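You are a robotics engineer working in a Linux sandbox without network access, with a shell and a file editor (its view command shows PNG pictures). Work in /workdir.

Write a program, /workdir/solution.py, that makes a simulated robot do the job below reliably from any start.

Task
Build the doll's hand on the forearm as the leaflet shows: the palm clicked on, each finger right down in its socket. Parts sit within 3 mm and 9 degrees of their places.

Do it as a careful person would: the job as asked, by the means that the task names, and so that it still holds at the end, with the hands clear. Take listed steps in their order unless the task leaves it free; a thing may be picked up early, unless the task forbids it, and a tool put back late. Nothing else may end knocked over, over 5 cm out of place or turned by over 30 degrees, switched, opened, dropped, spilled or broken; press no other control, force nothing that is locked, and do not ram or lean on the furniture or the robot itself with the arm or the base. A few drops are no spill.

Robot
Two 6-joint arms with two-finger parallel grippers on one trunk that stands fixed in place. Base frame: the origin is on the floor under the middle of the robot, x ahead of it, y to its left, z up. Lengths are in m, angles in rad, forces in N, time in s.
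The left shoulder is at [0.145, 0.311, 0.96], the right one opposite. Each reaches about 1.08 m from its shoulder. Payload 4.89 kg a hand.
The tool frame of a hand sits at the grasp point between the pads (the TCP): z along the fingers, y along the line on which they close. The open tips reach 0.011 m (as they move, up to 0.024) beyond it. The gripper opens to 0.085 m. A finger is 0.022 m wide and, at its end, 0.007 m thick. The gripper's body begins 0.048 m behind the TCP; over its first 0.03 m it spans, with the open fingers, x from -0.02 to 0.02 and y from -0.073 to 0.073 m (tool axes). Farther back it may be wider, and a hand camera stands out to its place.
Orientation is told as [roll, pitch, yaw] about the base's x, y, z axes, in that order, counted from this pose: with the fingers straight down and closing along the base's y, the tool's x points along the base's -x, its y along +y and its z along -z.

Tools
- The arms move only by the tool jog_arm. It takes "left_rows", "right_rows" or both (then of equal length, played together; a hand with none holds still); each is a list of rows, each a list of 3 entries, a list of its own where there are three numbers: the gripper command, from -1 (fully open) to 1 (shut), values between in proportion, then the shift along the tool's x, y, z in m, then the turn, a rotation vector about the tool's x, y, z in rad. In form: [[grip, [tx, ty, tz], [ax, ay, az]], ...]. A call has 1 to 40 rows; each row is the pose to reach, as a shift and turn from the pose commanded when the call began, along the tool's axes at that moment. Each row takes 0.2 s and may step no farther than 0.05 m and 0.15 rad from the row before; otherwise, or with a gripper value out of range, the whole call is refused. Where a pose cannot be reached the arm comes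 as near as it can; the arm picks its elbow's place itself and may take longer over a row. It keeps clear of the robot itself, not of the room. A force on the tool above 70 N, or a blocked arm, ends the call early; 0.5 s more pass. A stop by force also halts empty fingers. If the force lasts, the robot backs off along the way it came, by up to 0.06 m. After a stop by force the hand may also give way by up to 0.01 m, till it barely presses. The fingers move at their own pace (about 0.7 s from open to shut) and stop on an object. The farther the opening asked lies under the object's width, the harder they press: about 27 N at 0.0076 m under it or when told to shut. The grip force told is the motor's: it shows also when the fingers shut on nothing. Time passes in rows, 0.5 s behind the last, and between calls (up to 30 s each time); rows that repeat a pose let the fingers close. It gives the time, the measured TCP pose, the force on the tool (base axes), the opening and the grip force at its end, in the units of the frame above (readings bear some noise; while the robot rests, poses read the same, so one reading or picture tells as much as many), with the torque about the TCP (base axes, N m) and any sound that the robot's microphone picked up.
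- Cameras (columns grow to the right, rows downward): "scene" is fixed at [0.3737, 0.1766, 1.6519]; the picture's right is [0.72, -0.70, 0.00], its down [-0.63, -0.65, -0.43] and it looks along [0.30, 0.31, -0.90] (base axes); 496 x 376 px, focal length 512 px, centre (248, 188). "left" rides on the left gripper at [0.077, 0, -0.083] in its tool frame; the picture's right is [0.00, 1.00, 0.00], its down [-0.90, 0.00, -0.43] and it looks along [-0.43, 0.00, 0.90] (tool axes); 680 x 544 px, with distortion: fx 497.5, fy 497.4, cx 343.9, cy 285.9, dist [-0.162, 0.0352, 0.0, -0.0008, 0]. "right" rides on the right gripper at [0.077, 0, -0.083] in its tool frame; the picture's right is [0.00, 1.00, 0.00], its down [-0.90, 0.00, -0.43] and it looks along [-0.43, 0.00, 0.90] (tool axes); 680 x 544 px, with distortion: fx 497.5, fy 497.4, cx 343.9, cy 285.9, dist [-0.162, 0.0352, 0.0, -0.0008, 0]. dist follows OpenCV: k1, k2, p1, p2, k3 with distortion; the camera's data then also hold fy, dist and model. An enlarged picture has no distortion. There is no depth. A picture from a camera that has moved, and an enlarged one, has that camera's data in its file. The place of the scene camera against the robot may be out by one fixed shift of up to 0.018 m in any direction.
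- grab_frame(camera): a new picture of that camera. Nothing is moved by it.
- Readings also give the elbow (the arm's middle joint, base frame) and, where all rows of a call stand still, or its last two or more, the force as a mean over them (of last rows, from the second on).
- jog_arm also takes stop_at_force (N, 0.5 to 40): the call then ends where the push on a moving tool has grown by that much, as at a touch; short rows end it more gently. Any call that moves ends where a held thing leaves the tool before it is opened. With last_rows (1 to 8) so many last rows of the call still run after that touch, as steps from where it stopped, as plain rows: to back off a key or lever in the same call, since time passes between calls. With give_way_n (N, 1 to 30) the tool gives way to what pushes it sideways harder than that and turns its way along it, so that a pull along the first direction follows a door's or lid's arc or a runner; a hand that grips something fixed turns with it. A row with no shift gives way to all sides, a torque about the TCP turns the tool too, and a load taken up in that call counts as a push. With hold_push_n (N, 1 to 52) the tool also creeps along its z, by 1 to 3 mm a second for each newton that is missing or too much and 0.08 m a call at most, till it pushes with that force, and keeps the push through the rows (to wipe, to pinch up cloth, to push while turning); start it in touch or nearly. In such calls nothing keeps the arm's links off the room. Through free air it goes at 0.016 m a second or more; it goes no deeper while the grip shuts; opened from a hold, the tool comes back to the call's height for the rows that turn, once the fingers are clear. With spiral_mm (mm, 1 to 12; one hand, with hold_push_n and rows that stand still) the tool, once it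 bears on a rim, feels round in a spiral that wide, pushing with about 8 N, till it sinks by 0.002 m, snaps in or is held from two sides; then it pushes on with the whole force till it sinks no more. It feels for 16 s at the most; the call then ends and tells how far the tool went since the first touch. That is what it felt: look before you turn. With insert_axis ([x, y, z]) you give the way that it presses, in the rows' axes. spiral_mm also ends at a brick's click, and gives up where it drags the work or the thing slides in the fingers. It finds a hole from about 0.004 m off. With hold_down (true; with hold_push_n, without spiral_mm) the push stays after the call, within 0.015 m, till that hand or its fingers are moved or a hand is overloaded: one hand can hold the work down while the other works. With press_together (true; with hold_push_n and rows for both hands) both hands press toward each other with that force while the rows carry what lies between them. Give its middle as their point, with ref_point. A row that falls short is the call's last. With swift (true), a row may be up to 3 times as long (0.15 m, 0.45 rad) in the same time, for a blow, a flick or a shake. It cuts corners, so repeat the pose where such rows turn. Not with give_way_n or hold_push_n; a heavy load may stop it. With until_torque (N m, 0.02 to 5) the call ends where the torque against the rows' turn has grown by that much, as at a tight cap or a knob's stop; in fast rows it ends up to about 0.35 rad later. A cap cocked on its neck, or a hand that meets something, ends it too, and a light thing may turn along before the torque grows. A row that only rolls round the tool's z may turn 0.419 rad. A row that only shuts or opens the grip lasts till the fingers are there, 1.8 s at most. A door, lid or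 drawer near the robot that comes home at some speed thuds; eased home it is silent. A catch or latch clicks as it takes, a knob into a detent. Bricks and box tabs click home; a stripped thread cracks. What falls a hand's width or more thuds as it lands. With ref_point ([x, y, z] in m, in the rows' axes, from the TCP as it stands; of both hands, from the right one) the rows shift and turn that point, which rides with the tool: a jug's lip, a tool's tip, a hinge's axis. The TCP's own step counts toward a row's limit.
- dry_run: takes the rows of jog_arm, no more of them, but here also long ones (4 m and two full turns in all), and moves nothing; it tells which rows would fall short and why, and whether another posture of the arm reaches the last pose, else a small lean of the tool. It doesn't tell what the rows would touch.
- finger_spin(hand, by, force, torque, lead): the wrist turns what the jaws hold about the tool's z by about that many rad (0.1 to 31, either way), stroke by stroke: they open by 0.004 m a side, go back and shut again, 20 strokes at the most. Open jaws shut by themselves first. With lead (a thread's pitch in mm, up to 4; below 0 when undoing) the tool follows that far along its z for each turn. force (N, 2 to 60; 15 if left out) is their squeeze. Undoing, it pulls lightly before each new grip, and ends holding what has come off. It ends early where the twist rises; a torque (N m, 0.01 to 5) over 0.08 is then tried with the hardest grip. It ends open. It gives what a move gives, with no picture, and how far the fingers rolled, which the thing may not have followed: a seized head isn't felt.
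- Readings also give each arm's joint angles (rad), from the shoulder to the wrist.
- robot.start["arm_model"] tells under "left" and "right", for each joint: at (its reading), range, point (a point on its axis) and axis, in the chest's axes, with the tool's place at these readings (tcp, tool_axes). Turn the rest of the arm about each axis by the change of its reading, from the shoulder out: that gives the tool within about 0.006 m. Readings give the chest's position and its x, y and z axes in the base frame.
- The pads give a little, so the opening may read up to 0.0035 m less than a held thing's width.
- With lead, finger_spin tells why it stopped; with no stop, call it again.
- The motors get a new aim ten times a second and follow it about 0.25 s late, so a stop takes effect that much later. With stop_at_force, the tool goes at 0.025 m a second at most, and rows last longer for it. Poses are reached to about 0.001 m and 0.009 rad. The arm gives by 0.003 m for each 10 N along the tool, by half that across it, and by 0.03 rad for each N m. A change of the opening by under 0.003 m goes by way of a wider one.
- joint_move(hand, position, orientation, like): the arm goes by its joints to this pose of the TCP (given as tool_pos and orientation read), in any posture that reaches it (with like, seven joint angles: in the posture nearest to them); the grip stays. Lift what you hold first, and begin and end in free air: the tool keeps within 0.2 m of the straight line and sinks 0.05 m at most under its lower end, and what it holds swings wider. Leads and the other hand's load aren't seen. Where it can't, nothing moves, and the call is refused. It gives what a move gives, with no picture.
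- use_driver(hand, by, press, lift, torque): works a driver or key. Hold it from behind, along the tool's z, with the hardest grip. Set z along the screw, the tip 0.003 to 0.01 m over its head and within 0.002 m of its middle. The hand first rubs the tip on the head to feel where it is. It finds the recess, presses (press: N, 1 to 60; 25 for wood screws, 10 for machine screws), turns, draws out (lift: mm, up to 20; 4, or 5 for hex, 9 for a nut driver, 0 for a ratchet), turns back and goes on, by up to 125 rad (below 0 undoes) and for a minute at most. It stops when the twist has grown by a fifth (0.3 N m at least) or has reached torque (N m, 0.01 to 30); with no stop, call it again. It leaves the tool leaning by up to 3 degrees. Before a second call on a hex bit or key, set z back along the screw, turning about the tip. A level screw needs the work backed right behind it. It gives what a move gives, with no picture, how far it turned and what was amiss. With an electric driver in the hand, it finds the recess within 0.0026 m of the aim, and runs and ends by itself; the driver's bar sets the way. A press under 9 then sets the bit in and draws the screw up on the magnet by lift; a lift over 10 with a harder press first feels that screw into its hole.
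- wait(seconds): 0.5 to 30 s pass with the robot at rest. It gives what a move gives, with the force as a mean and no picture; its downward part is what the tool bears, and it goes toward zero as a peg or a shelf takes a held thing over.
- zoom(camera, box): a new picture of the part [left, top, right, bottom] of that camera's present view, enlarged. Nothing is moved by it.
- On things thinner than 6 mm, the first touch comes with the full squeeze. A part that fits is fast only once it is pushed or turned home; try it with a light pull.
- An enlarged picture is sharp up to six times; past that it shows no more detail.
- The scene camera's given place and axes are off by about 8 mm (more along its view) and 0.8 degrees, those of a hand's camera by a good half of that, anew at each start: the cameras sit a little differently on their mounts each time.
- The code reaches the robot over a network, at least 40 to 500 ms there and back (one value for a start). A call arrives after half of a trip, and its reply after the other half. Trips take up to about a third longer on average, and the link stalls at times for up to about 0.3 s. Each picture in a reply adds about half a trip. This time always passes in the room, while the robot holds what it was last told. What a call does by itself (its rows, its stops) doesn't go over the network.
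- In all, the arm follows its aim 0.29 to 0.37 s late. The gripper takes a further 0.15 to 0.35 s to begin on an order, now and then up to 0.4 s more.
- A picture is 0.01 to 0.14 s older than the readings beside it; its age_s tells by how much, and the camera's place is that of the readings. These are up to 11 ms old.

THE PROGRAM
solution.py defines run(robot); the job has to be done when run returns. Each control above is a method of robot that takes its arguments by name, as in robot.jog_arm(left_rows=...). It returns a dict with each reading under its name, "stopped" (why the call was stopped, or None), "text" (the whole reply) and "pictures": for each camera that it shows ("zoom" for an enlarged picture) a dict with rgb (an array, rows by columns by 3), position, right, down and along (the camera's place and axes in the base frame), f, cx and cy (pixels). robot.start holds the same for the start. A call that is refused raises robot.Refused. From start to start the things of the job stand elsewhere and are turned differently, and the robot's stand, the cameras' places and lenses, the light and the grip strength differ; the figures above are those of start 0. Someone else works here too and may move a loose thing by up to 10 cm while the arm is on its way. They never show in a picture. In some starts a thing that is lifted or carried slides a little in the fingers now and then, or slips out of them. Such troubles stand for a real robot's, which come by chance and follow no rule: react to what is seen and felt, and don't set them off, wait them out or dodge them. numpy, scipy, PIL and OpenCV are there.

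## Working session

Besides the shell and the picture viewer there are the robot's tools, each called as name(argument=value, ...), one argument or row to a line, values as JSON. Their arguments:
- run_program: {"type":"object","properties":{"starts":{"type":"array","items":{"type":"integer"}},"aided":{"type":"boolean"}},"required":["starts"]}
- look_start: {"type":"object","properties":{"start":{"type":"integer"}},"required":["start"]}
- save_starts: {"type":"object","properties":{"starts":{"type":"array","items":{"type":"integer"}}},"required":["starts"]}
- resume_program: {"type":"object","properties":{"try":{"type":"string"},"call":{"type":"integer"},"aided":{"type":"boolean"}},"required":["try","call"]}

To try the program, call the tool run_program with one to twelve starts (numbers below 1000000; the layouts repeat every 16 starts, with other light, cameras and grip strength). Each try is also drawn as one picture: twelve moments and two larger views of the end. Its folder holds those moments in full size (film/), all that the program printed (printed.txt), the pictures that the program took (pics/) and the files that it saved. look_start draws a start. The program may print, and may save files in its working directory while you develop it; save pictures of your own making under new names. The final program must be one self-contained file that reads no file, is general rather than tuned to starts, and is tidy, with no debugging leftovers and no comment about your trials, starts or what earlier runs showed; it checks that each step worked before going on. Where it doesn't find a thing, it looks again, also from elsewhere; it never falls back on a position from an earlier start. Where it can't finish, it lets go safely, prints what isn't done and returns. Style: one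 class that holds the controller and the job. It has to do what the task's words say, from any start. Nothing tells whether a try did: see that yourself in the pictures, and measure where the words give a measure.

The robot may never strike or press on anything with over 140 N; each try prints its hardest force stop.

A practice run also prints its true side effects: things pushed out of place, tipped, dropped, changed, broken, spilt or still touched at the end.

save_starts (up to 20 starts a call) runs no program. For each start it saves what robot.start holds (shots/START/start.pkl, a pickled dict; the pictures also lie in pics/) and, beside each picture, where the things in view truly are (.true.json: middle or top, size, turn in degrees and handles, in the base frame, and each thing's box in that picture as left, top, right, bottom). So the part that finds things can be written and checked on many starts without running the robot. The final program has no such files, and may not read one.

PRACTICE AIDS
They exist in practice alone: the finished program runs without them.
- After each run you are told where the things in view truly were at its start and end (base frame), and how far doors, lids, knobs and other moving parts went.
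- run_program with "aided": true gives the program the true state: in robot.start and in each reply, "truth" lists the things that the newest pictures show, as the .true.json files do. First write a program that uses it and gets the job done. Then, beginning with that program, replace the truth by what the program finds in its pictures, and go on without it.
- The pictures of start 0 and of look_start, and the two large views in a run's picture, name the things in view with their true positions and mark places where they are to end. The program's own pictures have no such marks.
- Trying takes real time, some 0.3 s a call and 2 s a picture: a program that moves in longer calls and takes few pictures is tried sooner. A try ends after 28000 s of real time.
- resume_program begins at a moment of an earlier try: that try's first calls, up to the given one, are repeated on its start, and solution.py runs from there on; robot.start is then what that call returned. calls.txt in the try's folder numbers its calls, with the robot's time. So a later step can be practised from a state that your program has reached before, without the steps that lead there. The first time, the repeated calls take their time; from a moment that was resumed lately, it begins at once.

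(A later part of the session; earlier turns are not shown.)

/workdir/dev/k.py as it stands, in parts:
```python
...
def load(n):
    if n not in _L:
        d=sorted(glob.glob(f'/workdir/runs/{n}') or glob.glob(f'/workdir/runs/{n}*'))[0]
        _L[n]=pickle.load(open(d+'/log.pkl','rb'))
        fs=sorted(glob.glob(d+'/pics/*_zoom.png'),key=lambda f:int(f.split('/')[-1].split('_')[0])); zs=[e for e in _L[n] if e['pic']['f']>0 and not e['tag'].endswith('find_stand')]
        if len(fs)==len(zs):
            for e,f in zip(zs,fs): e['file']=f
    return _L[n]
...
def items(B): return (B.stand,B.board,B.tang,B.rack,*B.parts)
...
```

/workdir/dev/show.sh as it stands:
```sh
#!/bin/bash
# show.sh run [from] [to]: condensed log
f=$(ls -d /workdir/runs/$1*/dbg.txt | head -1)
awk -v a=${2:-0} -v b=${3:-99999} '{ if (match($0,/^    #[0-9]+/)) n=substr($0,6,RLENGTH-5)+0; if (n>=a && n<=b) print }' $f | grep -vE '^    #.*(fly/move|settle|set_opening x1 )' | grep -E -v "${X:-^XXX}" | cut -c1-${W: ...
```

```bash
cd /workdir/dev; W=250 X='fly/|creep/' ./show.sh 031_start58 195 280 | head -120
```

```text
    #197 t=483 PIC[54] place/insert
  track_held [0.1s] q [0.64, 0.62, 0.27] in hand [-5.6  0.4 55.9] moved [ 0.4  0.4 -1.1] [ 0.  -0.1 -0. ] vs truth [-0.3 -0.6  0.1] tilt 12 yaw 96 (true 12 -15 age 0)
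  track_stand [0.1s] True q 0.65 [-0.8  0.8  1.1] tilt 0 yaw -68 (true 0 -68 age 0)
    #199 t=492 place/insert/push_home x28 at [674.9 345.2 908.5] rpy [  3. -12.  96.] err [ 0.6 -0.1 15.6] [ 2. -1.  1.] F [0.8, -1.7, 8.2] op 0.0082 {'hold_push_n': 9, 'give_way_n': 1}  
       TEXT t: 492.1 |  [-0.019, 0.457, 0.0, 1.616, 2.0, 1.768, 1.677]
  push_home [0.0s] True at [-0.6 -0.4  0.4] 
    #200 t=495 place/let_go/set_opening x3 at [675.  345.3 908.6] rpy [  3. -12.  96.] err [-0.1 -0.1 -0.1] [-0. -0. -0.] F [0.1, 0.4, 0.8] op 0.0182   
    #201 t=498 place/let_go x6 at [678.5 336.  955.5] rpy [  3. -12.  96.] err [-0.   0.1  4. ] [-7. -4.  1.] F [0.0, -0.8, -0.3] op 0.0182   
    #204 t=505 PIC[55] place/check
  track_stand [0.1s] True q 0.76 [-0.9  0.6  1.1] tilt 0 yaw -68 (true 0 -68 age 0)
  check [0.3s] 
        cuff: done True offset [0.5 0.1 0.4] [-1.   0.6  0.7] tilt 0 yaw -69 (true 0 4 age 0)
        palm: done True offset [0.6 0.6 0.8] [-0.8  0.6  0.9] tilt 0 yaw -69 (true 0 -68 age 0)
        pink finger: done True offset [1.3 0.3 4.8] [-0.9  0.6  0.6] tilt 25 yaw -68 (true 26 -32 age 0)
        red finger: done True offset [0.9 0.2 5.2] [-1.   0.4  0.4] tilt 47 yaw -68 (true 47 -35 age 0)
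        green finger: done True offset [-0.3  0.4  2.1] [-0.4  0.9  0.1] tilt 10 yaw -68 (true 10 -31 age 0)
        yellow finger: done True offset [-0.5  0.3  2.2] [ 0.2  0.4 -0.8] tilt 2 yaw -68 (true 0 -25 age 0)
        purple finger: done True offset [0.  0.3 1.8] [-0.6  0.5  0.2] tilt 13 yaw -68 (true 12 -14 age 0) q [0.83, 0.83, 0.48, 0.68, 0.67, 0.41, 0.78, 0.77, 0.47]
===== ring
    #206 t=508 PIC[56] locate/inspect/look_twice
    #208 t=511 PIC[57] locate/inspect/look_twice
  take_stock [0.0s] 
        board: [-0.5  0.1  0.6] tilt 0 yaw 81 (true 0 -99 age 0)
        tang: [699.9 244.6 734.5] tilt 2 yaw 80
        rack: [0.1 1.4 0.5] tilt 0 yaw 87 (true 0 -92 age 0)
        ring: [ 0.1  0.8 -1.2] tilt 5 yaw -74 (true 0 -3 age 0)
  inspect [0.8s] ring [0.1 0.8 0.6] tilt 0 yaw -178 (true 0 -3 age 0)
  plan [0.9s] lie None awk False leeway 0.002 run 0.04 cost 3.0 opening 23.6 in part [ 0.   0.  25.4] z [0.0, 0.0, -1.0] take [ 0.7  0.  -0.   1.7] put [  7.8   0.1   0.5 104.1]
    #212 t=525 PIC[58] place/grasp
    #215 t=532 place/grasp/set_opening x4 at [574.6 293.6 762.8] rpy [0. 0. 3.] err [ 0.3 -0.1  0.9] [-3.  2. -1.] F [0.1, -0.1, -0.2] op 0.0142   
  grasp [0.1s] op 14.2 [-1.  -0.3  0.6] tilt 0 yaw 3 (true 0 -3 age 0)
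    #216 t=534 place/lift/move x7 at [575.  293.2 783. ] rpy [0. 0. 3.] err [-0.1 -0.5  0.5] [-2.  1. -1.] F [0.2, 0.0, -0.6] op 0.0142   
    #219 t=542 PIC[59] place/insert/look_over_stand
  track_held [0.1s] q [0.55, 0.55, 0.42] in hand [-0.4  0.1 22.5] moved [-0.4  0.1 -2.9] [-0. -0.  0.] vs truth [ 0.5 -1.3  2.5] tilt 1 yaw 118 (true 1 112 age 0)
  track_stand [0.1s] True q 0.95 [-1.2  1.1  1.1] tilt 0 yaw -68 (true 0 -68 age 0)
    #222 t=547 PIC[60] place/insert
  track_held [0.1s] q [0.6, 0.6, 0.06] in hand [-0.4  0.1 21.3] moved [-0.4  0.1 -4.1] [-0.  -0.1  0. ] vs truth [-0.2 -0.8  1.8] tilt 0 yaw 112 (true 1 106 age 0)
  track_stand [0.1s] True q 0.79 [-1.1  1.2  1.1] tilt 0 yaw -68 (true 0 -68 age 0)
    #224 t=559 place/insert/push_home x40 at [665.7 370.  893.2] rpy [ -0.  -0. 112.] err [ 1.   0.1 43.4] [ 2.  2. -3.] F [-0.5, -0.6, 5.4] op 0.0142 {'hold_push_n': 4, 'give_way_n': 1}  
       TEXT t: 558.7 |  [-0.138, 0.401, 0.0, 1.754, 2.157, 1.576, 1.813]
  push_home [0.0s] True at [-1.   0.   1.7] 
    #225 t=561 place/let_go/set_opening x3 at [665.7 370.  893.3] rpy [ -0.  -0. 112.] err [-0.  -0.  -0.1] [-1. -0. -0.] F [0.1, 1.0, 0.1] op 0.0239   
    #226 t=563 place/let_go x6 at [665.4 370.  943.3] rpy [ -0.  -0. 112.] err [-0.4  0.1  1.9] [-1. -0. -0.] F [-0.2, -0.6, -0.3] op 0.0239   
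    #229 t=571 PIC[61] place/check
  track_stand [0.1s] True q 0.74 [-0.9  0.4  1.1] tilt 0 yaw -69 (true 0 -68 age 0)
  check [0.3s] 
        cuff: done True offset [0.5 0.2 0.4] [-1.   0.6  0.7] tilt 0 yaw -69 (true 0 4 age 0)
        palm: done True offset [0.6 0.5 0.4] [-0.8  0.6  0.9] tilt 0 yaw -69 (true 0 -68 age 0)
        pink finger: done True offset [1.1 0.4 4.8] [-0.8  0.4  0.4] tilt 25 yaw -69 (true 26 -32 age 0)
        red finger: done True offset [1.  0.2 4.9] [-1.1  0.2  0.5] tilt 47 yaw -69 (true 47 -36 age 0)
        green finger: done True offset [-0.5  0.5  1.9] [-0.3  0.8 -0.1] tilt 10 yaw -68 (true 10 -31 age 0)
        yellow finger: done True offset [-1.5  0.3  5.4] [ 0.8  1.4 -1.9] tilt 5 yaw -68 (true 5 -29 age 0)
        purple finger: done True offset [0.1 0.1 1.5] [-0.8  0.2  0.3] tilt 12 yaw -69 (true 12 -14 age 0) q [0.6, 0.41, 0.41, 0.77, 0.76, 0.44, 0.32, 0.27, 0.26]
===== ring
    #231 t=573 PIC[62] check
  track_stand [0.1s] True q 0.76 [-1.1  0.5  1.1] tilt 0 yaw -69 (true 0 -68 age 0)
  check [0.4s] 
        cuff: done True offset [0.5 0.2 0.4] [-1.   0.6  0.7] tilt 0 yaw -69 (true 0 4 age 0)
        palm: done True offset [0.6 0.5 0.4] [-0.8  0.6  0.9] tilt 0 yaw -69 (true 0 -68 age 0)
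        pink finger: done True offset [1.1 0.4 4.8] [-1.   0.5  0.4] tilt 25 yaw -69 (true 26 -32 age 0)
        red finger: done True offset [1.  0.3 5.1] [-1.4  0.3  0.5] tilt 47 yaw -69 (true 47 -36 age 0)
        green finger: done True offset [-0.5  0.5  1.9] [-0.6  0.9 -0. ] tilt 10 yaw -69 (true 10 -31 age 0)
        yellow finger: done True offset [-1.2  0.2  5.2] [ 0.3  1.4 -1.6] tilt 5 yaw -68 (true 5 -29 age 0)
        purple finger: done True offset [0.2 0.1 1.5] [-1.   0.2  0.4] tilt 12 yaw -69 (true 12 -14 age 0) q [0.61, 0.41, 0.41, 0.77, 0.77, 0.45, 0.31, 0.26, 0.29]
    #233 t=577 PIC[63] locate
  take_stock [1.1s] 
        board: [-1.6  1.8  0.5] tilt 0 yaw 81 (true 0 -99 age 0)
        tang: [700.2 244.3 734.5] tilt 3 yaw 80
        rack: [0.8 0.6 0.5] tilt 0 yaw 88 (true 0 -92 age 0)
    #235 t=582 PIC[64] locate
  take_stock [1.1s] 
        board: [-1.9  1.5  0.5] tilt 0 yaw 81 (true 0 -99 age 0)
        tang: [700.2 243.9 734.4] tilt 4 yaw 81
        rack: [0.6 0.3 0.4] tilt 0 yaw 88 (true 0 -92 age 0)
    #237 t=588 PIC[65] locate
  take_stock [0.1s] 
        board: [-1.3 -0.2  0.5] tilt 0 yaw 81 (true 0 -99 age 0)
        tang: [700.4 244.4 734.3] tilt 4 yaw 81
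        rack: [0.6 0.3 0.4] tilt 0 yaw 88 (true 0 -92 age 0)
    #239 t=591 PIC[66] locate
  take_stock [0.7s] 
        board: [-1.3 -0.2  0.5] tilt 0 yaw 81 (true 0 -99 age 0)
        tang: [700.4 244.4 734.3] tilt 4 yaw 81
        rack: [0.3 0.5 0.5] tilt 0 yaw 87 (true 0 -92 age 0)
    #241 t=597 PIC[67] locate
  take_stock [0.1s] 
        board: [-0.8  0.2  0.5] tilt 0 yaw 81 (true 0 -99 age 0)
        tang: [700.4 244.4 734.3] tilt 4 yaw 81
        rack: [0.3 0.5 0.5] tilt 0 yaw 87 (true 0 -92 age 0)
    #243 t=600 PIC[68] locate
  take_stock [0.1s] 
        board: [-0.8  0.2  0.5] tilt 0 yaw 81 (true 0 -99 age 0)
        tang: [700.4 244.4 734.3] tilt 4 yaw 81
        rack: [0.1 0.9 0.4] tilt 0 yaw 88 (true 0 -92 age 0)
    #245 t=604 PIC[69] locate
  take_stock [1.5s] 
        board: [-0.8  0.2  0.5] tilt 0 yaw 81 (true 0 -99 age 0)
        tang: [700.4 244.4 734.3] tilt 4 yaw 81
        rack: [0.1 0.9 0.4] tilt 0 yaw 88 (true 0 -92 age 0)
    #247 t=612 PIC[70] locate
  take_stock [0.1s] 
        board: [-0.6 -0.5  0.5] tilt 0 yaw 81 (true 0 -99 age 0)
        tang: [701.4 245.  734.3] tilt 5 yaw 81
        rack: [0.1 0.9 0.4] tilt 0 yaw 88 (true 0 -92 age 0)
    #249 t=617 PIC[71] locate
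  take_stock [0.1s] 
        board: [-0.6 -0.5  0.5] tilt 0 yaw 81 (true 0 -99 age 0)
        tang: [701.4 245.  734.3] tilt 5 yaw 81
        rack: [-0.5  1.9  0.4] tilt 0 yaw 88 (true 0 -92 age 0)
    #251 t=622 PIC[72] locate
  take_stock [0.3s] 
        board: [-0.6 -0.5  0.5] tilt 0 yaw 81 (true 0 -99 age 0)
        tang: [701.4 245.  734.3] tilt 5 yaw 81
        rack: [-0.5  1.9  0.4] tilt 0 yaw 88 (true 0 -92 age 0)
    #253 t=627 PIC[73] locate
  take_stock [0.1s] 
        board: [-0.6 -0.5  0.5] tilt 0 yaw 81 (true 0 -99 age 0)
        tang: [700.  246.  734.3] tilt 4 yaw 81
        rack: [-0.5  1.9  0.4] tilt 0 yaw 88 (true 0 -92 age 6)
    #255 t=633 PIC[74] locate
```

```bash
cd /workdir/dev; cat k.py; python3 k.py 031_start61:9,22 2 680; cp /workdir/v/a.png /workdir/v/b.png; python3 k.py 031_start58:61,62 2 680
```

```text
import sys,time,json,glob,re,pickle; sys.path.insert(0,'/workdir/dev')
from core import *
from sheet import sheet
np.set_printoptions(suppress=True,precision=2,linewidth=170)
class Fake:
    class Refused(Exception): pass
    def __init__(s,k=0): s.start=pickle.load(open(f'/workdir/shots/{k}/start.pkl','rb'))
_L={}
def load(n):
    if n not in _L:
        d=sorted(glob.glob(f'/workdir/runs/{n}') or glob.glob(f'/workdir/runs/{n}*'))[0]
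        _L[n]=pickle.load(open(d+'/log.pkl','rb'))
        fs=sorted(glob.glob(d+'/pics/*_zoom.png'),key=lambda f:int(f.split('/')[-1].split('_')[0])); zs=[e for e in _L[n] if e['pic']['f']>0 and not e['tag'].endswith('find_stand')]
        if len(fs)==len(zs):
            for e,f in zip(zs,fs): e['file']=f
    return _L[n]
def rgb(e):
    p=e['pic']
    if 'png' in p: return cv2.imdecode(p['png'],1)
    if 'rgb' in p: return p['rgb']
    return (cv2.imread(e['file']) if 'file' in e else cv2.imdecode(p['jpg'],1))[...,::-1].copy()
def items(B): return (B.stand,B.board,B.tang,B.rack,*B.parts)
def named(B,name): return next(i for i in items(B) if i.name.startswith(name))
_B={}
def fresh(cls=HandBuilder):
    if cls not in _B: _B[cls]=cls(Fake())
    B=copy(_B[cls]); m={id(i):copy(i) for i in items(B)}
    for k,v in list(vars(B).items()):
        if id(v) in m: setattr(B,k,m[id(v)])
    B.parts=[m[id(i)] for i in B.parts]; B.fingers=[m[id(i)] for i in B.fingers]; B.failed_grasps=[]
    for i in m.values(): i.false_leads=[]; i.lain=[]
    return B
def restore(e,when='before',cls=None):
    B=fresh(cls or HandBuilder); S=e.get(when,e['before']); B.mount,B.tint,B.bench=S['mount'],S['tint'],S['bench']; B.tool=B.aim=e['tool']; B.opening=e['op']*1e3
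    for i in items(B):
        if i.name in S['items']: i.pose,i.done=S['items'][i.name]
    if S['held']: B.held=SimpleNamespace(part=named(B,S['held'][0]),pose=S['held'][1])
    return B
def pic(B,e):
    d=dict(e['pic']); d['rgb']=rgb(e); p=B.develop(d); p.rgb=d['rgb']; op=e['op']*1e3
    return B.hide(p,[apply(e['tool']@side,list(product(*box.T))) for box in gripper_boxes(op,op)[:3] for side in spins(2)])
def tr(T,item):
    key={'red finger':'thumb','board':'parts board','rack':'finger rack'}.get(item.name,item.name.split()[0])
    return next((t for k,t in T.items() if key in k),None)
def err(T,item,pose):
    t=tr(T,item)
    if pose is None: return 'None'
    if t is None: return '%s'%(pose[:3,3]*1e3)
    c=apply(pose,[0.0037*(item.name=='palm'),0,t['size'][2]/2])
    return '%s tilt %.0f/%d yaw %.0f/%d'%(((c-t['centre'])*1e3).round(1),np.arccos(np.clip(pose[2,2],-1,1))/DEG,t['tilt'],np.arctan2(pose[1,0],pose[0,0])/DEG,t['yaw'])
def draw(B,p,things,gain=1.3):
    im=np.clip(p.rgb*gain,0,255).astype(np.uint8).copy(); im[p.hidden,2]=160
    for shape,pose in things:
        if pose is None: continue
        for c,P,px,n in B.outline(p,shape,pose):
            for q in px: cv2.circle(im,(int(q[0]*16),int(q[1]*16)),20,(0,255,0) if c not in('green','teal') else (255,0,255),-1,cv2.LINE_AA,4)
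    return im
def overlay(e,when='after'):
    B=restore(e,when); p=pic(B,e)
    th=[(i.shape,B.tool@B.held.pose if B.held and B.held.part is i else i.pose) for i in items(B)]
    return draw(B,p,th)
if __name__=='__main__':   # k.py run:idx,idx-idx run:regex ... [cols w]
    S=[]; num=[int(a) for a in sys.argv[1:] if a.isdigit()]
    for a in sys.argv[1:]:
        if ':' not in a: continue
        n,q=a.split(':'); L=load(n)
        if q[0].isdigit():
            for r in q.split(','):
                r=[int(x) for x in r.split('-')]; S+=[(n,i,L[i]) for i in range(r[0],r[-1]+1)]
        else: S+=[(n,i,e) for i,e in enumerate(L) if re.search(q,e['part']+' '+e['tag'])]
    raw='raw' in sys.argv
    sheet([np.clip(rgb(e)*1.3,0,255).astype(np.uint8) if raw else overlay(e) for _,_,e in S[:24]],[f"{n}:{i} {e['part']} {e['tag'].split('/')[-1]}" for n,i,e in S],cols=num[0] if num else 3,w=num[1] if len(num)>1 else 560,flip=True)
```

View /workdir/v/b.png

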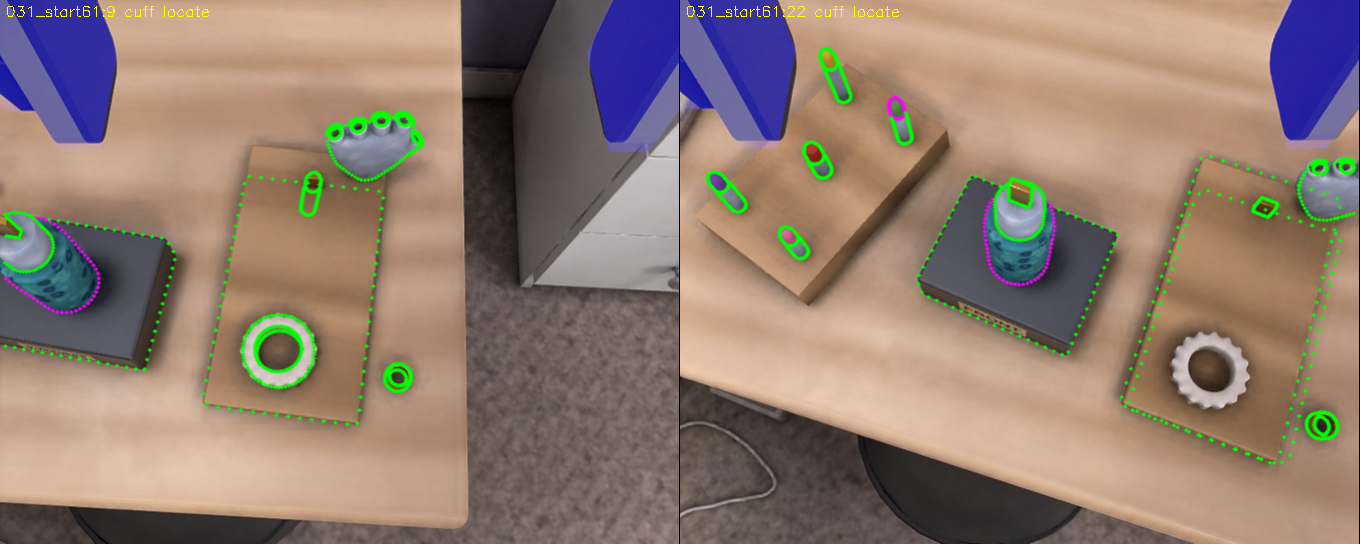

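View /workdir/v/a.png

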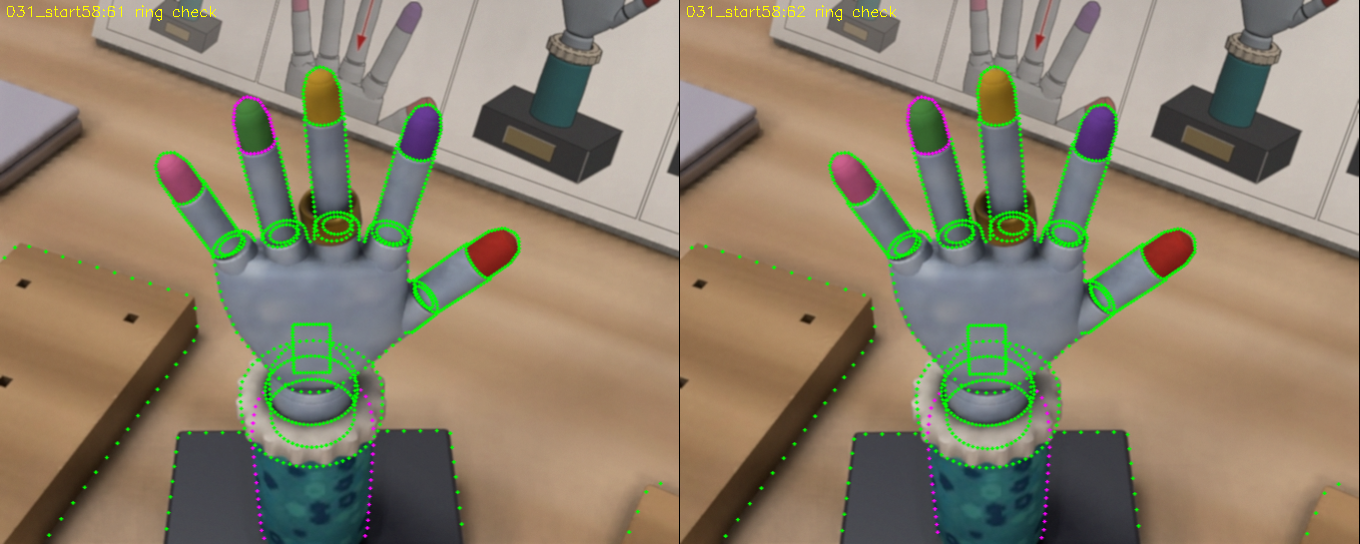

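```bash
cd /workdir/dev; W=230 X='fly/|creep/|TEXT|cuff: done|palm: done|pink finger: done|red finger: done|green finger: done|purple finger: done|track_stand|^  check' ./show.sh 031_start66 210 310 | head -90; cat x_ring.py; cat t9.py
```

```text
    #211 t=445 place/grasp/set_opening x4 at [560.9 254.7 763.7] rpy [ 0. -0. -7.] err [-0.8 -0.   0.1] [-3. -5. -2.] F [0.7, 0.1, -0.7] op 0.014   
  grasp [0.1s] op 14.0 [-0.  -0.1  0.4] tilt 0 yaw -7 (true 0 32 age 0)
    #212 t=447 place/lift/move x7 at [561.1 254.5 784. ] rpy [ 0. -0. -7.] err [-0.8 -0.2 -0.3] [-2. -4. -1.] F [0.3, 1.2, 0.4] op 0.014   
    #215 t=453 PIC[56] place/insert/look_over_stand
  track_held [0.0s] q [0.49, 0.49, 0.5] in hand [ 1.1  0.2 25.1] moved [ 1.1  0.1 -0.3] [-0. -0.  0.] vs truth [ 0.   0.2 -0.3] tilt 1 yaw 86 (true 1 125 age 0)
    #218 t=457 PIC[57] place/insert
  track_held [0.0s] q [0.64, 0.64, 0.05] in hand [ 1.1  0.4 24.6] moved [ 1.1  0.4 -0.9] [-0.  -0.1  0. ] vs truth [-0.4 -0.1  0.9] tilt 0 yaw 81 (true 1 120 age 0)
    #220 t=468 place/insert/push_home x40 at [662.3 368.4 895.3] rpy [-0. -0. 81.] err [-0.  -0.2 44.2] [ 1.  0. -3.] F [-1.0, 0.5, 4.7] op 0.014 {'hold_push_n': 4, 'give_way_n': 1}  
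  push_home [0.0s] True at [ 0.  -0.5  0.7] 
    #221 t=470 place/let_go/set_opening x3 at [662.3 368.4 895.4] rpy [ 0. -0. 81.] err [-0.  -0.  -0.1] [-2. -0. -0.] F [-1.0, -0.1, 0.5] op 0.024   
    #222 t=472 place/let_go x6 at [661.5 368.  944.8] rpy [-0. -0. 81.] err [0.2 0.7 2.5] [0. 0. 0.] F [-0.2, 0.6, -0.1] op 0.024   
    #225 t=478 PIC[58] place/check
        yellow finger: done True offset [-0.5  0.2  4.9] [ 0.4  0.6 -1.1] tilt 4 yaw -99 (true 3 -49 age 0)
        ring: done True offset [-0.1  1.3  1.6] [-0.5  0.6  0.9] tilt 2 yaw -99 (true 11 121 age 0) q [0.67, 0.38, 0.37, 0.79, 0.79, 0.49, 0.5, 0.37, 0.39]
    #227 t=483 PIC[59] level_ring/ring_slant
    #229 t=489 PIC[60] level_ring/ring_slant
  ring_slant [0.1s] 10.4 true 11 q [0.6, 0.59]
  plan [2.0s] lie None awk True leeway 0.002 run 0.04 cost 3.0 opening 23.6 in part [ 0.   0.  25.4] z [0.0, 0.0, -1.0] take [ 7.5 -0.1  0.5 73.4] put [ 7.5 -0.1  0.5 73.4]
  make_room [0.0s] slid 0.0 0.0
    #233 t=499 PIC[61] level_ring/place/grasp
    #236 t=505 level_ring/place/grasp/set_opening x4 at [661.5 367.1 896. ] rpy [-0. -1. 81.] err [ 0.4 -0.1 -0.5] [ 2. -2. -2.] F [0.1, 0.4, -0.2] op 0.0141   
  grasp [0.1s] op 14.1 [-0.3 -0.1  1. ] tilt 1 yaw 81 (true 11 121 age 0)
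    #237 t=514 level_ring/place/push_home x40 at [661.6 367.1 895.8] rpy [-0. -1. 81.] err [ 0.3 -0.2 -0.2] [ 1. -2. -1.] F [0.1, 0.2, 4.6] op 0.0141 {'hold_push_n': 4, 'give_way_n': 1}  
  push_home [0.0s] True at [ 0.6 -0.6 -0.2] 
    #238 t=516 level_ring/place/let_go/set_opening x3 at [661.6 367.2 895.9] rpy [ 0. -1. 81.] err [-0.1  0.  -0.1] [-2. -0.  0.] F [0.2, -0.1, -0.1] op 0.0236   
    #239 t=518 level_ring/place/let_go x6 at [662.  366.1 946.4] rpy [ 0. -1. 81.] err [ 0.3 -0.6  1.4] [-1. -0.  0.] F [0.8, 0.4, 0.6] op 0.0236   
    #242 t=524 PIC[62] level_ring/place/check
        yellow finger: done True offset [-0.6  0.2  5. ] [ 0.4  0.4 -1.2] tilt 5 yaw -99 (true 3 -49 age 0)
        ring: done True offset [-0.2  1.3  1.3] [-0.7  0.6  0.8] tilt 2 yaw -99 (true 11 121 age 0) q [0.67, 0.39, 0.39, 0.79, 0.76, 0.48, 0.5, 0.39, 0.39]
    #244 t=528 PIC[63] level_ring/ring_slant
    #246 t=535 PIC[64] level_ring/ring_slant
  ring_slant [0.1s] 10.3 true 11 q [0.6, 0.59]
  plan [1.9s] lie None awk True leeway 0.002 run 0.04 cost 3.0 opening 23.6 in part [ 0.   0.  25.4] z [0.0, 0.0, -1.0] take [ 7.5 -0.2  0.5 73.3] put [ 7.5 -0.2  0.5 73.3]
  make_room [0.0s] slid 0.0 0.0
    #250 t=545 PIC[65] level_ring/place/grasp
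    #253 t=551 level_ring/place/grasp/set_opening x4 at [661.9 368.4 895.4] rpy [ 0. -1. 81.] err [-0.5 -0.4 -0. ] [ 0. -1. -3.] F [1.2, 0.1, -0.2] op 0.014   
  grasp [0.1s] op 14.0 [-0.2 -0.1  1. ] tilt 1 yaw 81 (true 11 121 age 0)
    #254 t=559 level_ring/place/push_home x40 at [662.  368.4 895.2] rpy [ 0. -1. 81.] err [-0.4 -0.4  0.2] [ 0. -1. -3.] F [-0.6, 0.7, 5.0] op 0.014 {'hold_push_n': 4, 'give_way_n': 1}  
  push_home [0.0s] True at [ 0.8 -0.9 -0.2] 
    #255 t=561 level_ring/place/let_go/set_opening x3 at [662.  368.4 895.3] rpy [ 0. -1. 81.] err [-0.   0.  -0.1] [-1. -0.  0.] F [-0.9, -0.2, 0.6] op 0.0238   
    #256 t=563 level_ring/place/let_go x6 at [661.6 368.4 945.8] rpy [ 0. -1. 81.] err [-0.4  0.4  1.4] [-1. -0.  0.] F [-0.3, 0.4, 0.1] op 0.0238   
    #259 t=570 PIC[66] level_ring/place/check
        yellow finger: done True offset [-0.7  0.2  5.1] [ 0.   0.6 -1.3] tilt 5 yaw -99 (true 4 -50 age 0)
        ring: done True offset [-0.3  1.3  1.2] [-1.   0.6  0.7] tilt 2 yaw -99 (true 11 121 age 0) q [0.67, 0.38, 0.38, 0.79, 0.78, 0.51, 0.52, 0.41, 0.5]
    #261 t=574 PIC[67] level_ring/ring_slant
    #263 t=581 PIC[68] level_ring/ring_slant
  ring_slant [0.1s] 10.6 true 11 q [0.59, 0.58]
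  plan [2.5s] lie None awk True leeway 0.002 run 0.04 cost 3.0 opening 23.6 in part [ 0.   0.  25.4] z [0.0, 0.0, -1.0] take [ 7.5 -0.2  0.5 73.4] put [ 7.5 -0.2  0.5 73.4]
  make_room [0.0s] slid 0.0 0.0
    #267 t=592 PIC[69] level_ring/place/grasp
    #270 t=598 level_ring/place/grasp/set_opening x4 at [661.6 366.8 895.7] rpy [-0. -1. 81.] err [ 0.8 -0.2 -0.3] [ 1. -1.  2.] F [1.7, 0.6, 1.2] op 0.014   
  grasp [0.2s] op 14.0 [-0.2  0.1  1. ] tilt 1 yaw 81 (true 11 121 age 0)
    #271 t=606 level_ring/place/push_home x40 at [661.7 366.7 895.5] rpy [-0. -1. 81.] err [ 0.7 -0.2  0. ] [ 1. -1.  1.] F [-0.9, 0.4, 5.6] op 0.014 {'hold_push_n': 4, 'give_way_n': 1}  
  push_home [0.0s] True at [ 0.8 -1.3 -0.2] 
    #272 t=608 level_ring/place/let_go/set_opening x3 at [661.7 366.8 895.6] rpy [-0. -1. 81.] err [-0.1  0.  -0.1] [-0.  0.  0.] F [-0.1, 0.0, -0.7] op 0.024   
    #273 t=610 level_ring/place/let_go x6 at [661.6 365.7 945.5] rpy [-0. -1. 81.] err [ 0.5 -0.2  2. ] [-0.  0.  0.] F [-0.1, 0.2, 1.2] op 0.024   
    #276 t=617 PIC[70] level_ring/place/check
        yellow finger: done True offset [-0.5  0.2  5.3] [ 0.2  0.7 -1.1] tilt 5 yaw -99 (true 4 -50 age 0)
        ring: done True offset [-0.3  1.3  0.8] [-0.8  0.6  0.7] tilt 1 yaw -99 (true 11 121 age 0) q [0.67, 0.39, 0.38, 0.79, 0.79, 0.54, 0.5, 0.38, 0.49]
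    #278 t=622 PIC[71] level_ring/ring_slant
    #280 t=628 PIC[72] level_ring/ring_slant
  ring_slant [0.2s] 10.7 true 11 q [0.59, 0.59]
  plan [3.3s] lie None awk True leeway 0.002 run 0.04 cost 3.0 opening 23.6 in part [ 0.   0.  25.4] z [0.0, 0.0, -1.0] take [ 7.5 -0.2  0.5 73.4] put [ 7.5 -0.2  0.5 73.4]
  make_room [0.0s] slid 0.0 0.0
    #284 t=639 PIC[73] level_ring/place/grasp
    #287 t=645 level_ring/place/grasp/set_opening x4 at [661.5 368.2 895.7] rpy [-0. -1. 81.] err [-0.3 -0.2 -0.3] [ 4. -1.  2.] F [2.9, -0.2, 1.0] op 0.014   
  grasp [0.2s] op 14.0 [-0.4  0.1 -0. ] tilt 1 yaw 81 (true 11 121 age 0)
    #288 t=654 level_ring/place/push_home x40 at [662.  368.4 895.2] rpy [ 0. -0. 81.] err [-0.5 -0.6  0.3] [-4.  4.  2.] F [-0.1, 0.5, 5.0] op 0.014 {'hold_push_n': 4, 'give_way_n': 1}  
  push_home [0.0s] True at [ 1.  -1.  -0.5] 
    #289 t=656 level_ring/place/let_go/set_opening x3 at [662.  368.4 895.3] rpy [ 0. -0. 81.] err [-0.   0.  -0.1] [-2.  0. -0.] F [-0.2, 0.9, 0.9] op 0.0243   
    #290 t=658 level_ring/place/let_go x6 at [661.2 368.1 945.4] rpy [ 0. -0. 81.] err [0.2 0.9 1.8] [0. 0. 0.] F [-0.5, 0.0, 0.4] op 0.0243   
    #293 t=665 PIC[74] level_ring/place/check
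        yellow finger: done True offset [-0.1  0.1  5.3] [ 0.4  0.7 -0.7] tilt 5 yaw -99 (true 4 -51 age 0)
        ring: done True offset [-0.2  1.4  1.1] [-0.4  0.6  0.8] tilt 2 yaw -99 (true 12 121 age 0) q [0.67, 0.4, 0.4, 0.79, 0.8, 0.53, 0.51, 0.41, 0.42]
    #295 t=669 PIC[75] level_ring/ring_slant
    #297 t=676 PIC[76] level_ring/ring_slant
  ring_slant [0.1s] 11.2 true 12 q [0.58, 0.59]
  plan [2.7s] lie None awk True leeway 0.002 run 0.04 cost 3.0 opening 23.6 in part [ 0.   0.  25.4] z [0.0, 0.0, -1.0] take [ 7.5 -0.2  0.5 73.4] put [ 7.5 -0.2  0.5 73.4]
  make_room [0.0s] slid 0.0 0.0
    #301 t=687 PIC[77] level_ring/place/grasp
    #304 t=693 level_ring/place/grasp/set_opening x4 at [661.7 367.7 895.5] rpy [ 0. -0. 81.] err [ 0.1 -0.3 -0.1] [-2.  3.  1.] F [-0.9, 0.1, 0.8] op 0.0142   
  grasp [0.1s] op 14.2 [-0.3 -0.1  1. ] tilt 0 yaw 81 (true 12 121 age 0)
    #305 t=701 level_ring/place/push_home x40 at [661.8 367.7 895.3] rpy [ 0. -0. 81.] err [ 0.  -0.3  0.1] [-2.  2.  1.] F [0.3, 0.2, 5.4] op 0.0142 {'hold_push_n': 4, 'give_way_n': 1}  
  push_home [0.0s] True at [ 0.8 -0.4 -0.2] 
    #306 t=704 level_ring/place/let_go/set_opening x3 at [661.8 367.7 895.4] rpy [ 0. -0. 81.] err [-0.   0.  -0.1] [-2. -0. -0.] F [-0.8, -0.2, 0.4] op 0.0239   
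    #307 t=705 level_ring/place/let_go x6 at [660.9 367.3 946.3] rpy [ 0. -0. 81.] err [0.3 1.  1. ] [ 1. -2. -0.] F [0.3, 0.7, -0.3] op 0.0239   
    #310 t=712 PIC[78] level_ring/place/check
        yellow finger: done True offset [-0.4  0.2  5.7] [ 0.2  0.8 -1. ] tilt 5 yaw -99 (true 5 -51 age 0)
        ring: done True offset [-0.   1.4  0.6] [-0.8  0.5  1. ] tilt 1 yaw -99 (true 12 121 age 0) q [0.67, 0.38, 0.37, 0.77, 0.77, 0.5, 0.42, 0.27, 0.39]


MAXCALLS = 1200


def MAIN(B):
    B.run()
    ring = B.ring
    rng = np.random.default_rng(int(B.robot.start['pictures']['left']['f'] * 100))
    grip = ring.grips[0]
    grip = min((g for g in ring.grips if abs(g.pose[2, 2]) > 0.999), key=lambda g: g.cost)
    for k in range(24):
        seat = B.seat(ring)
        goal = min((seat @ s for s in spins(2)), key=lambda p: B.effort(p @ grip.pose))
        tool = goal @ grip.pose
        B.set_opening(grip.opening, 1)
        B.fly(tool @ shift(0, 0, -0.045))
        B.creep(tool)
        B.set_opening(0, 4)
        op = B.opening
        variant = k % 3
        dy = rng.choice([-0.8, -0.4, 0, 0, 0.4, 0.8])
        target = shift(*seat[:3, 1] * dy * MM) @ tool
        B.move(target @ shift(0, 0, -3 * MM), rest=3)
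        if variant == 0:
            B.jog([B.aim] * 10, hold_push_n=4, give_way_n=1)
        else:
            B.move(target @ shift(0, 0, -(0.5, 2.5)[variant - 1] * MM), rest=3)
        at = (inv(seat) @ B.tool @ inv(grip.pose))[:3, 3] * 1e3
        B.set_opening(grip.opening)
        B.move(B.aim @ shift(0, 0, -0.05))
        centre = apply(seat, ring.middle)
        yaw = B.front_yaw()
        yaw = yaw if abs(yaw) < 1.8 else wrap(yaw + np.pi)
        for side in (-0.6, 0.6):
            B.fly(B.view(centre, 0.2, 1.0, yaw + side))
            B.now = f'exp {k}'
            B.snap(centre, 5)
        t = B.truth(ring)
        dbg(f'EXP {k} v{variant} op {op:.1f} dy {dy} at', at, 'tilt', t['tilt'], 'yaw', t['yaw'], 'z', t['centre'][2], 'finger', B.truth(B.fingers[3])['tilt'])
from t8 import *
def test(sh,reaches,slack=(3,3,3,20,20,0.1)):
    R=[]
    for B,P,t,n in D:
        seat=B.seat(B.ring); ax=seat@shift(*B.ring.middle); N=[]; Q=[]
        for p in P:
            q,pose=B.fit([p],sh,seat,slack,ax,reaches); Q.append(q)
            N.append(np.cross((B.camera(p)-pose)[:3,3],pose[:3,2]))
        a=np.cross(*N); R.append((t,np.degrees(np.arccos(abs(a[2])/norm(a))),min(Q)))
    R=np.array(R); e=R[:,1]-R[:,0]
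    return f'bias {e.mean():.1f} sd {e.std():.1f} range {e.min():.1f} {e.max():.1f} q {R[:,2].mean():.2f} {R[:,2].min():.2f}\n'+' '.join(f'{t:.0f}:{m:.1f}' for t,m,_ in sorted(map(tuple,R)))
for name,sh in (('now',D[0][0].ring.shape),('slim',shape(6.65,.5,5.3,7.7)),('slim2',hoop('r','gold',6.65,5.3,8,('gold',0,1,1)).shape),('slim3',hoop('r','gold',6.8,5.3,8,('gold',0,1,1)).shape),('slim4',hoop('r','gold',6.6,5.2,8,('gold',0,1,1)).shape)):
    print(name,test(sh,(3,2,1.2,.8,.8)))
```

```bash
cd /workdir/dev; python3 k.py 031_start66:ring_slant 4 400 raw; python3 - <<'E'
from k import *
L=load('031_start66'); print(L[-1]['T'].keys()); print([v for k,v in L[-1]['T'].items() if 'ring' in k or 'yellow' in k or 'forearm' in k or 'stand' in k])
E
```

```text
dict_keys(['forearm stand', 'lace cuff', 'purple-tipped finger', 'pink-tipped finger', 'red-tipped thumb', 'yellow-tipped finger', 'green-tipped finger', 'gold ring', 'doll palm', 'small parts board', 'finger rack', 'hand leaflet', 'closed laptop', 'photo printer'])
[{'name': 'forearm stand', 'centre': [0.663, 0.373, 0.783], 'size': [0.09, 0.07, 0.107], 'yaw': -99.0, 'tilt': 0, 'foot_top_z': [0.73, 0.837], 'at': 1282.9}, {'name': 'yellow-tipped finger', 'centre': [0.662, 0.369, 0.885], 'size': [0.008, 0.008, 0.055], 'yaw': -55.0, 'tilt': 5, 'foot_top_z': [0.857, 0.913], 'at': 1282.9}, {'name': 'gold ring', 'centre': [0.662, 0.368, 0.873], 'size': [0.014, 0.014, 0.008], 'yaw': 121.0, 'tilt': 13, 'foot_top_z': [0.867, 0.879], 'at': 1282.9}]
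```

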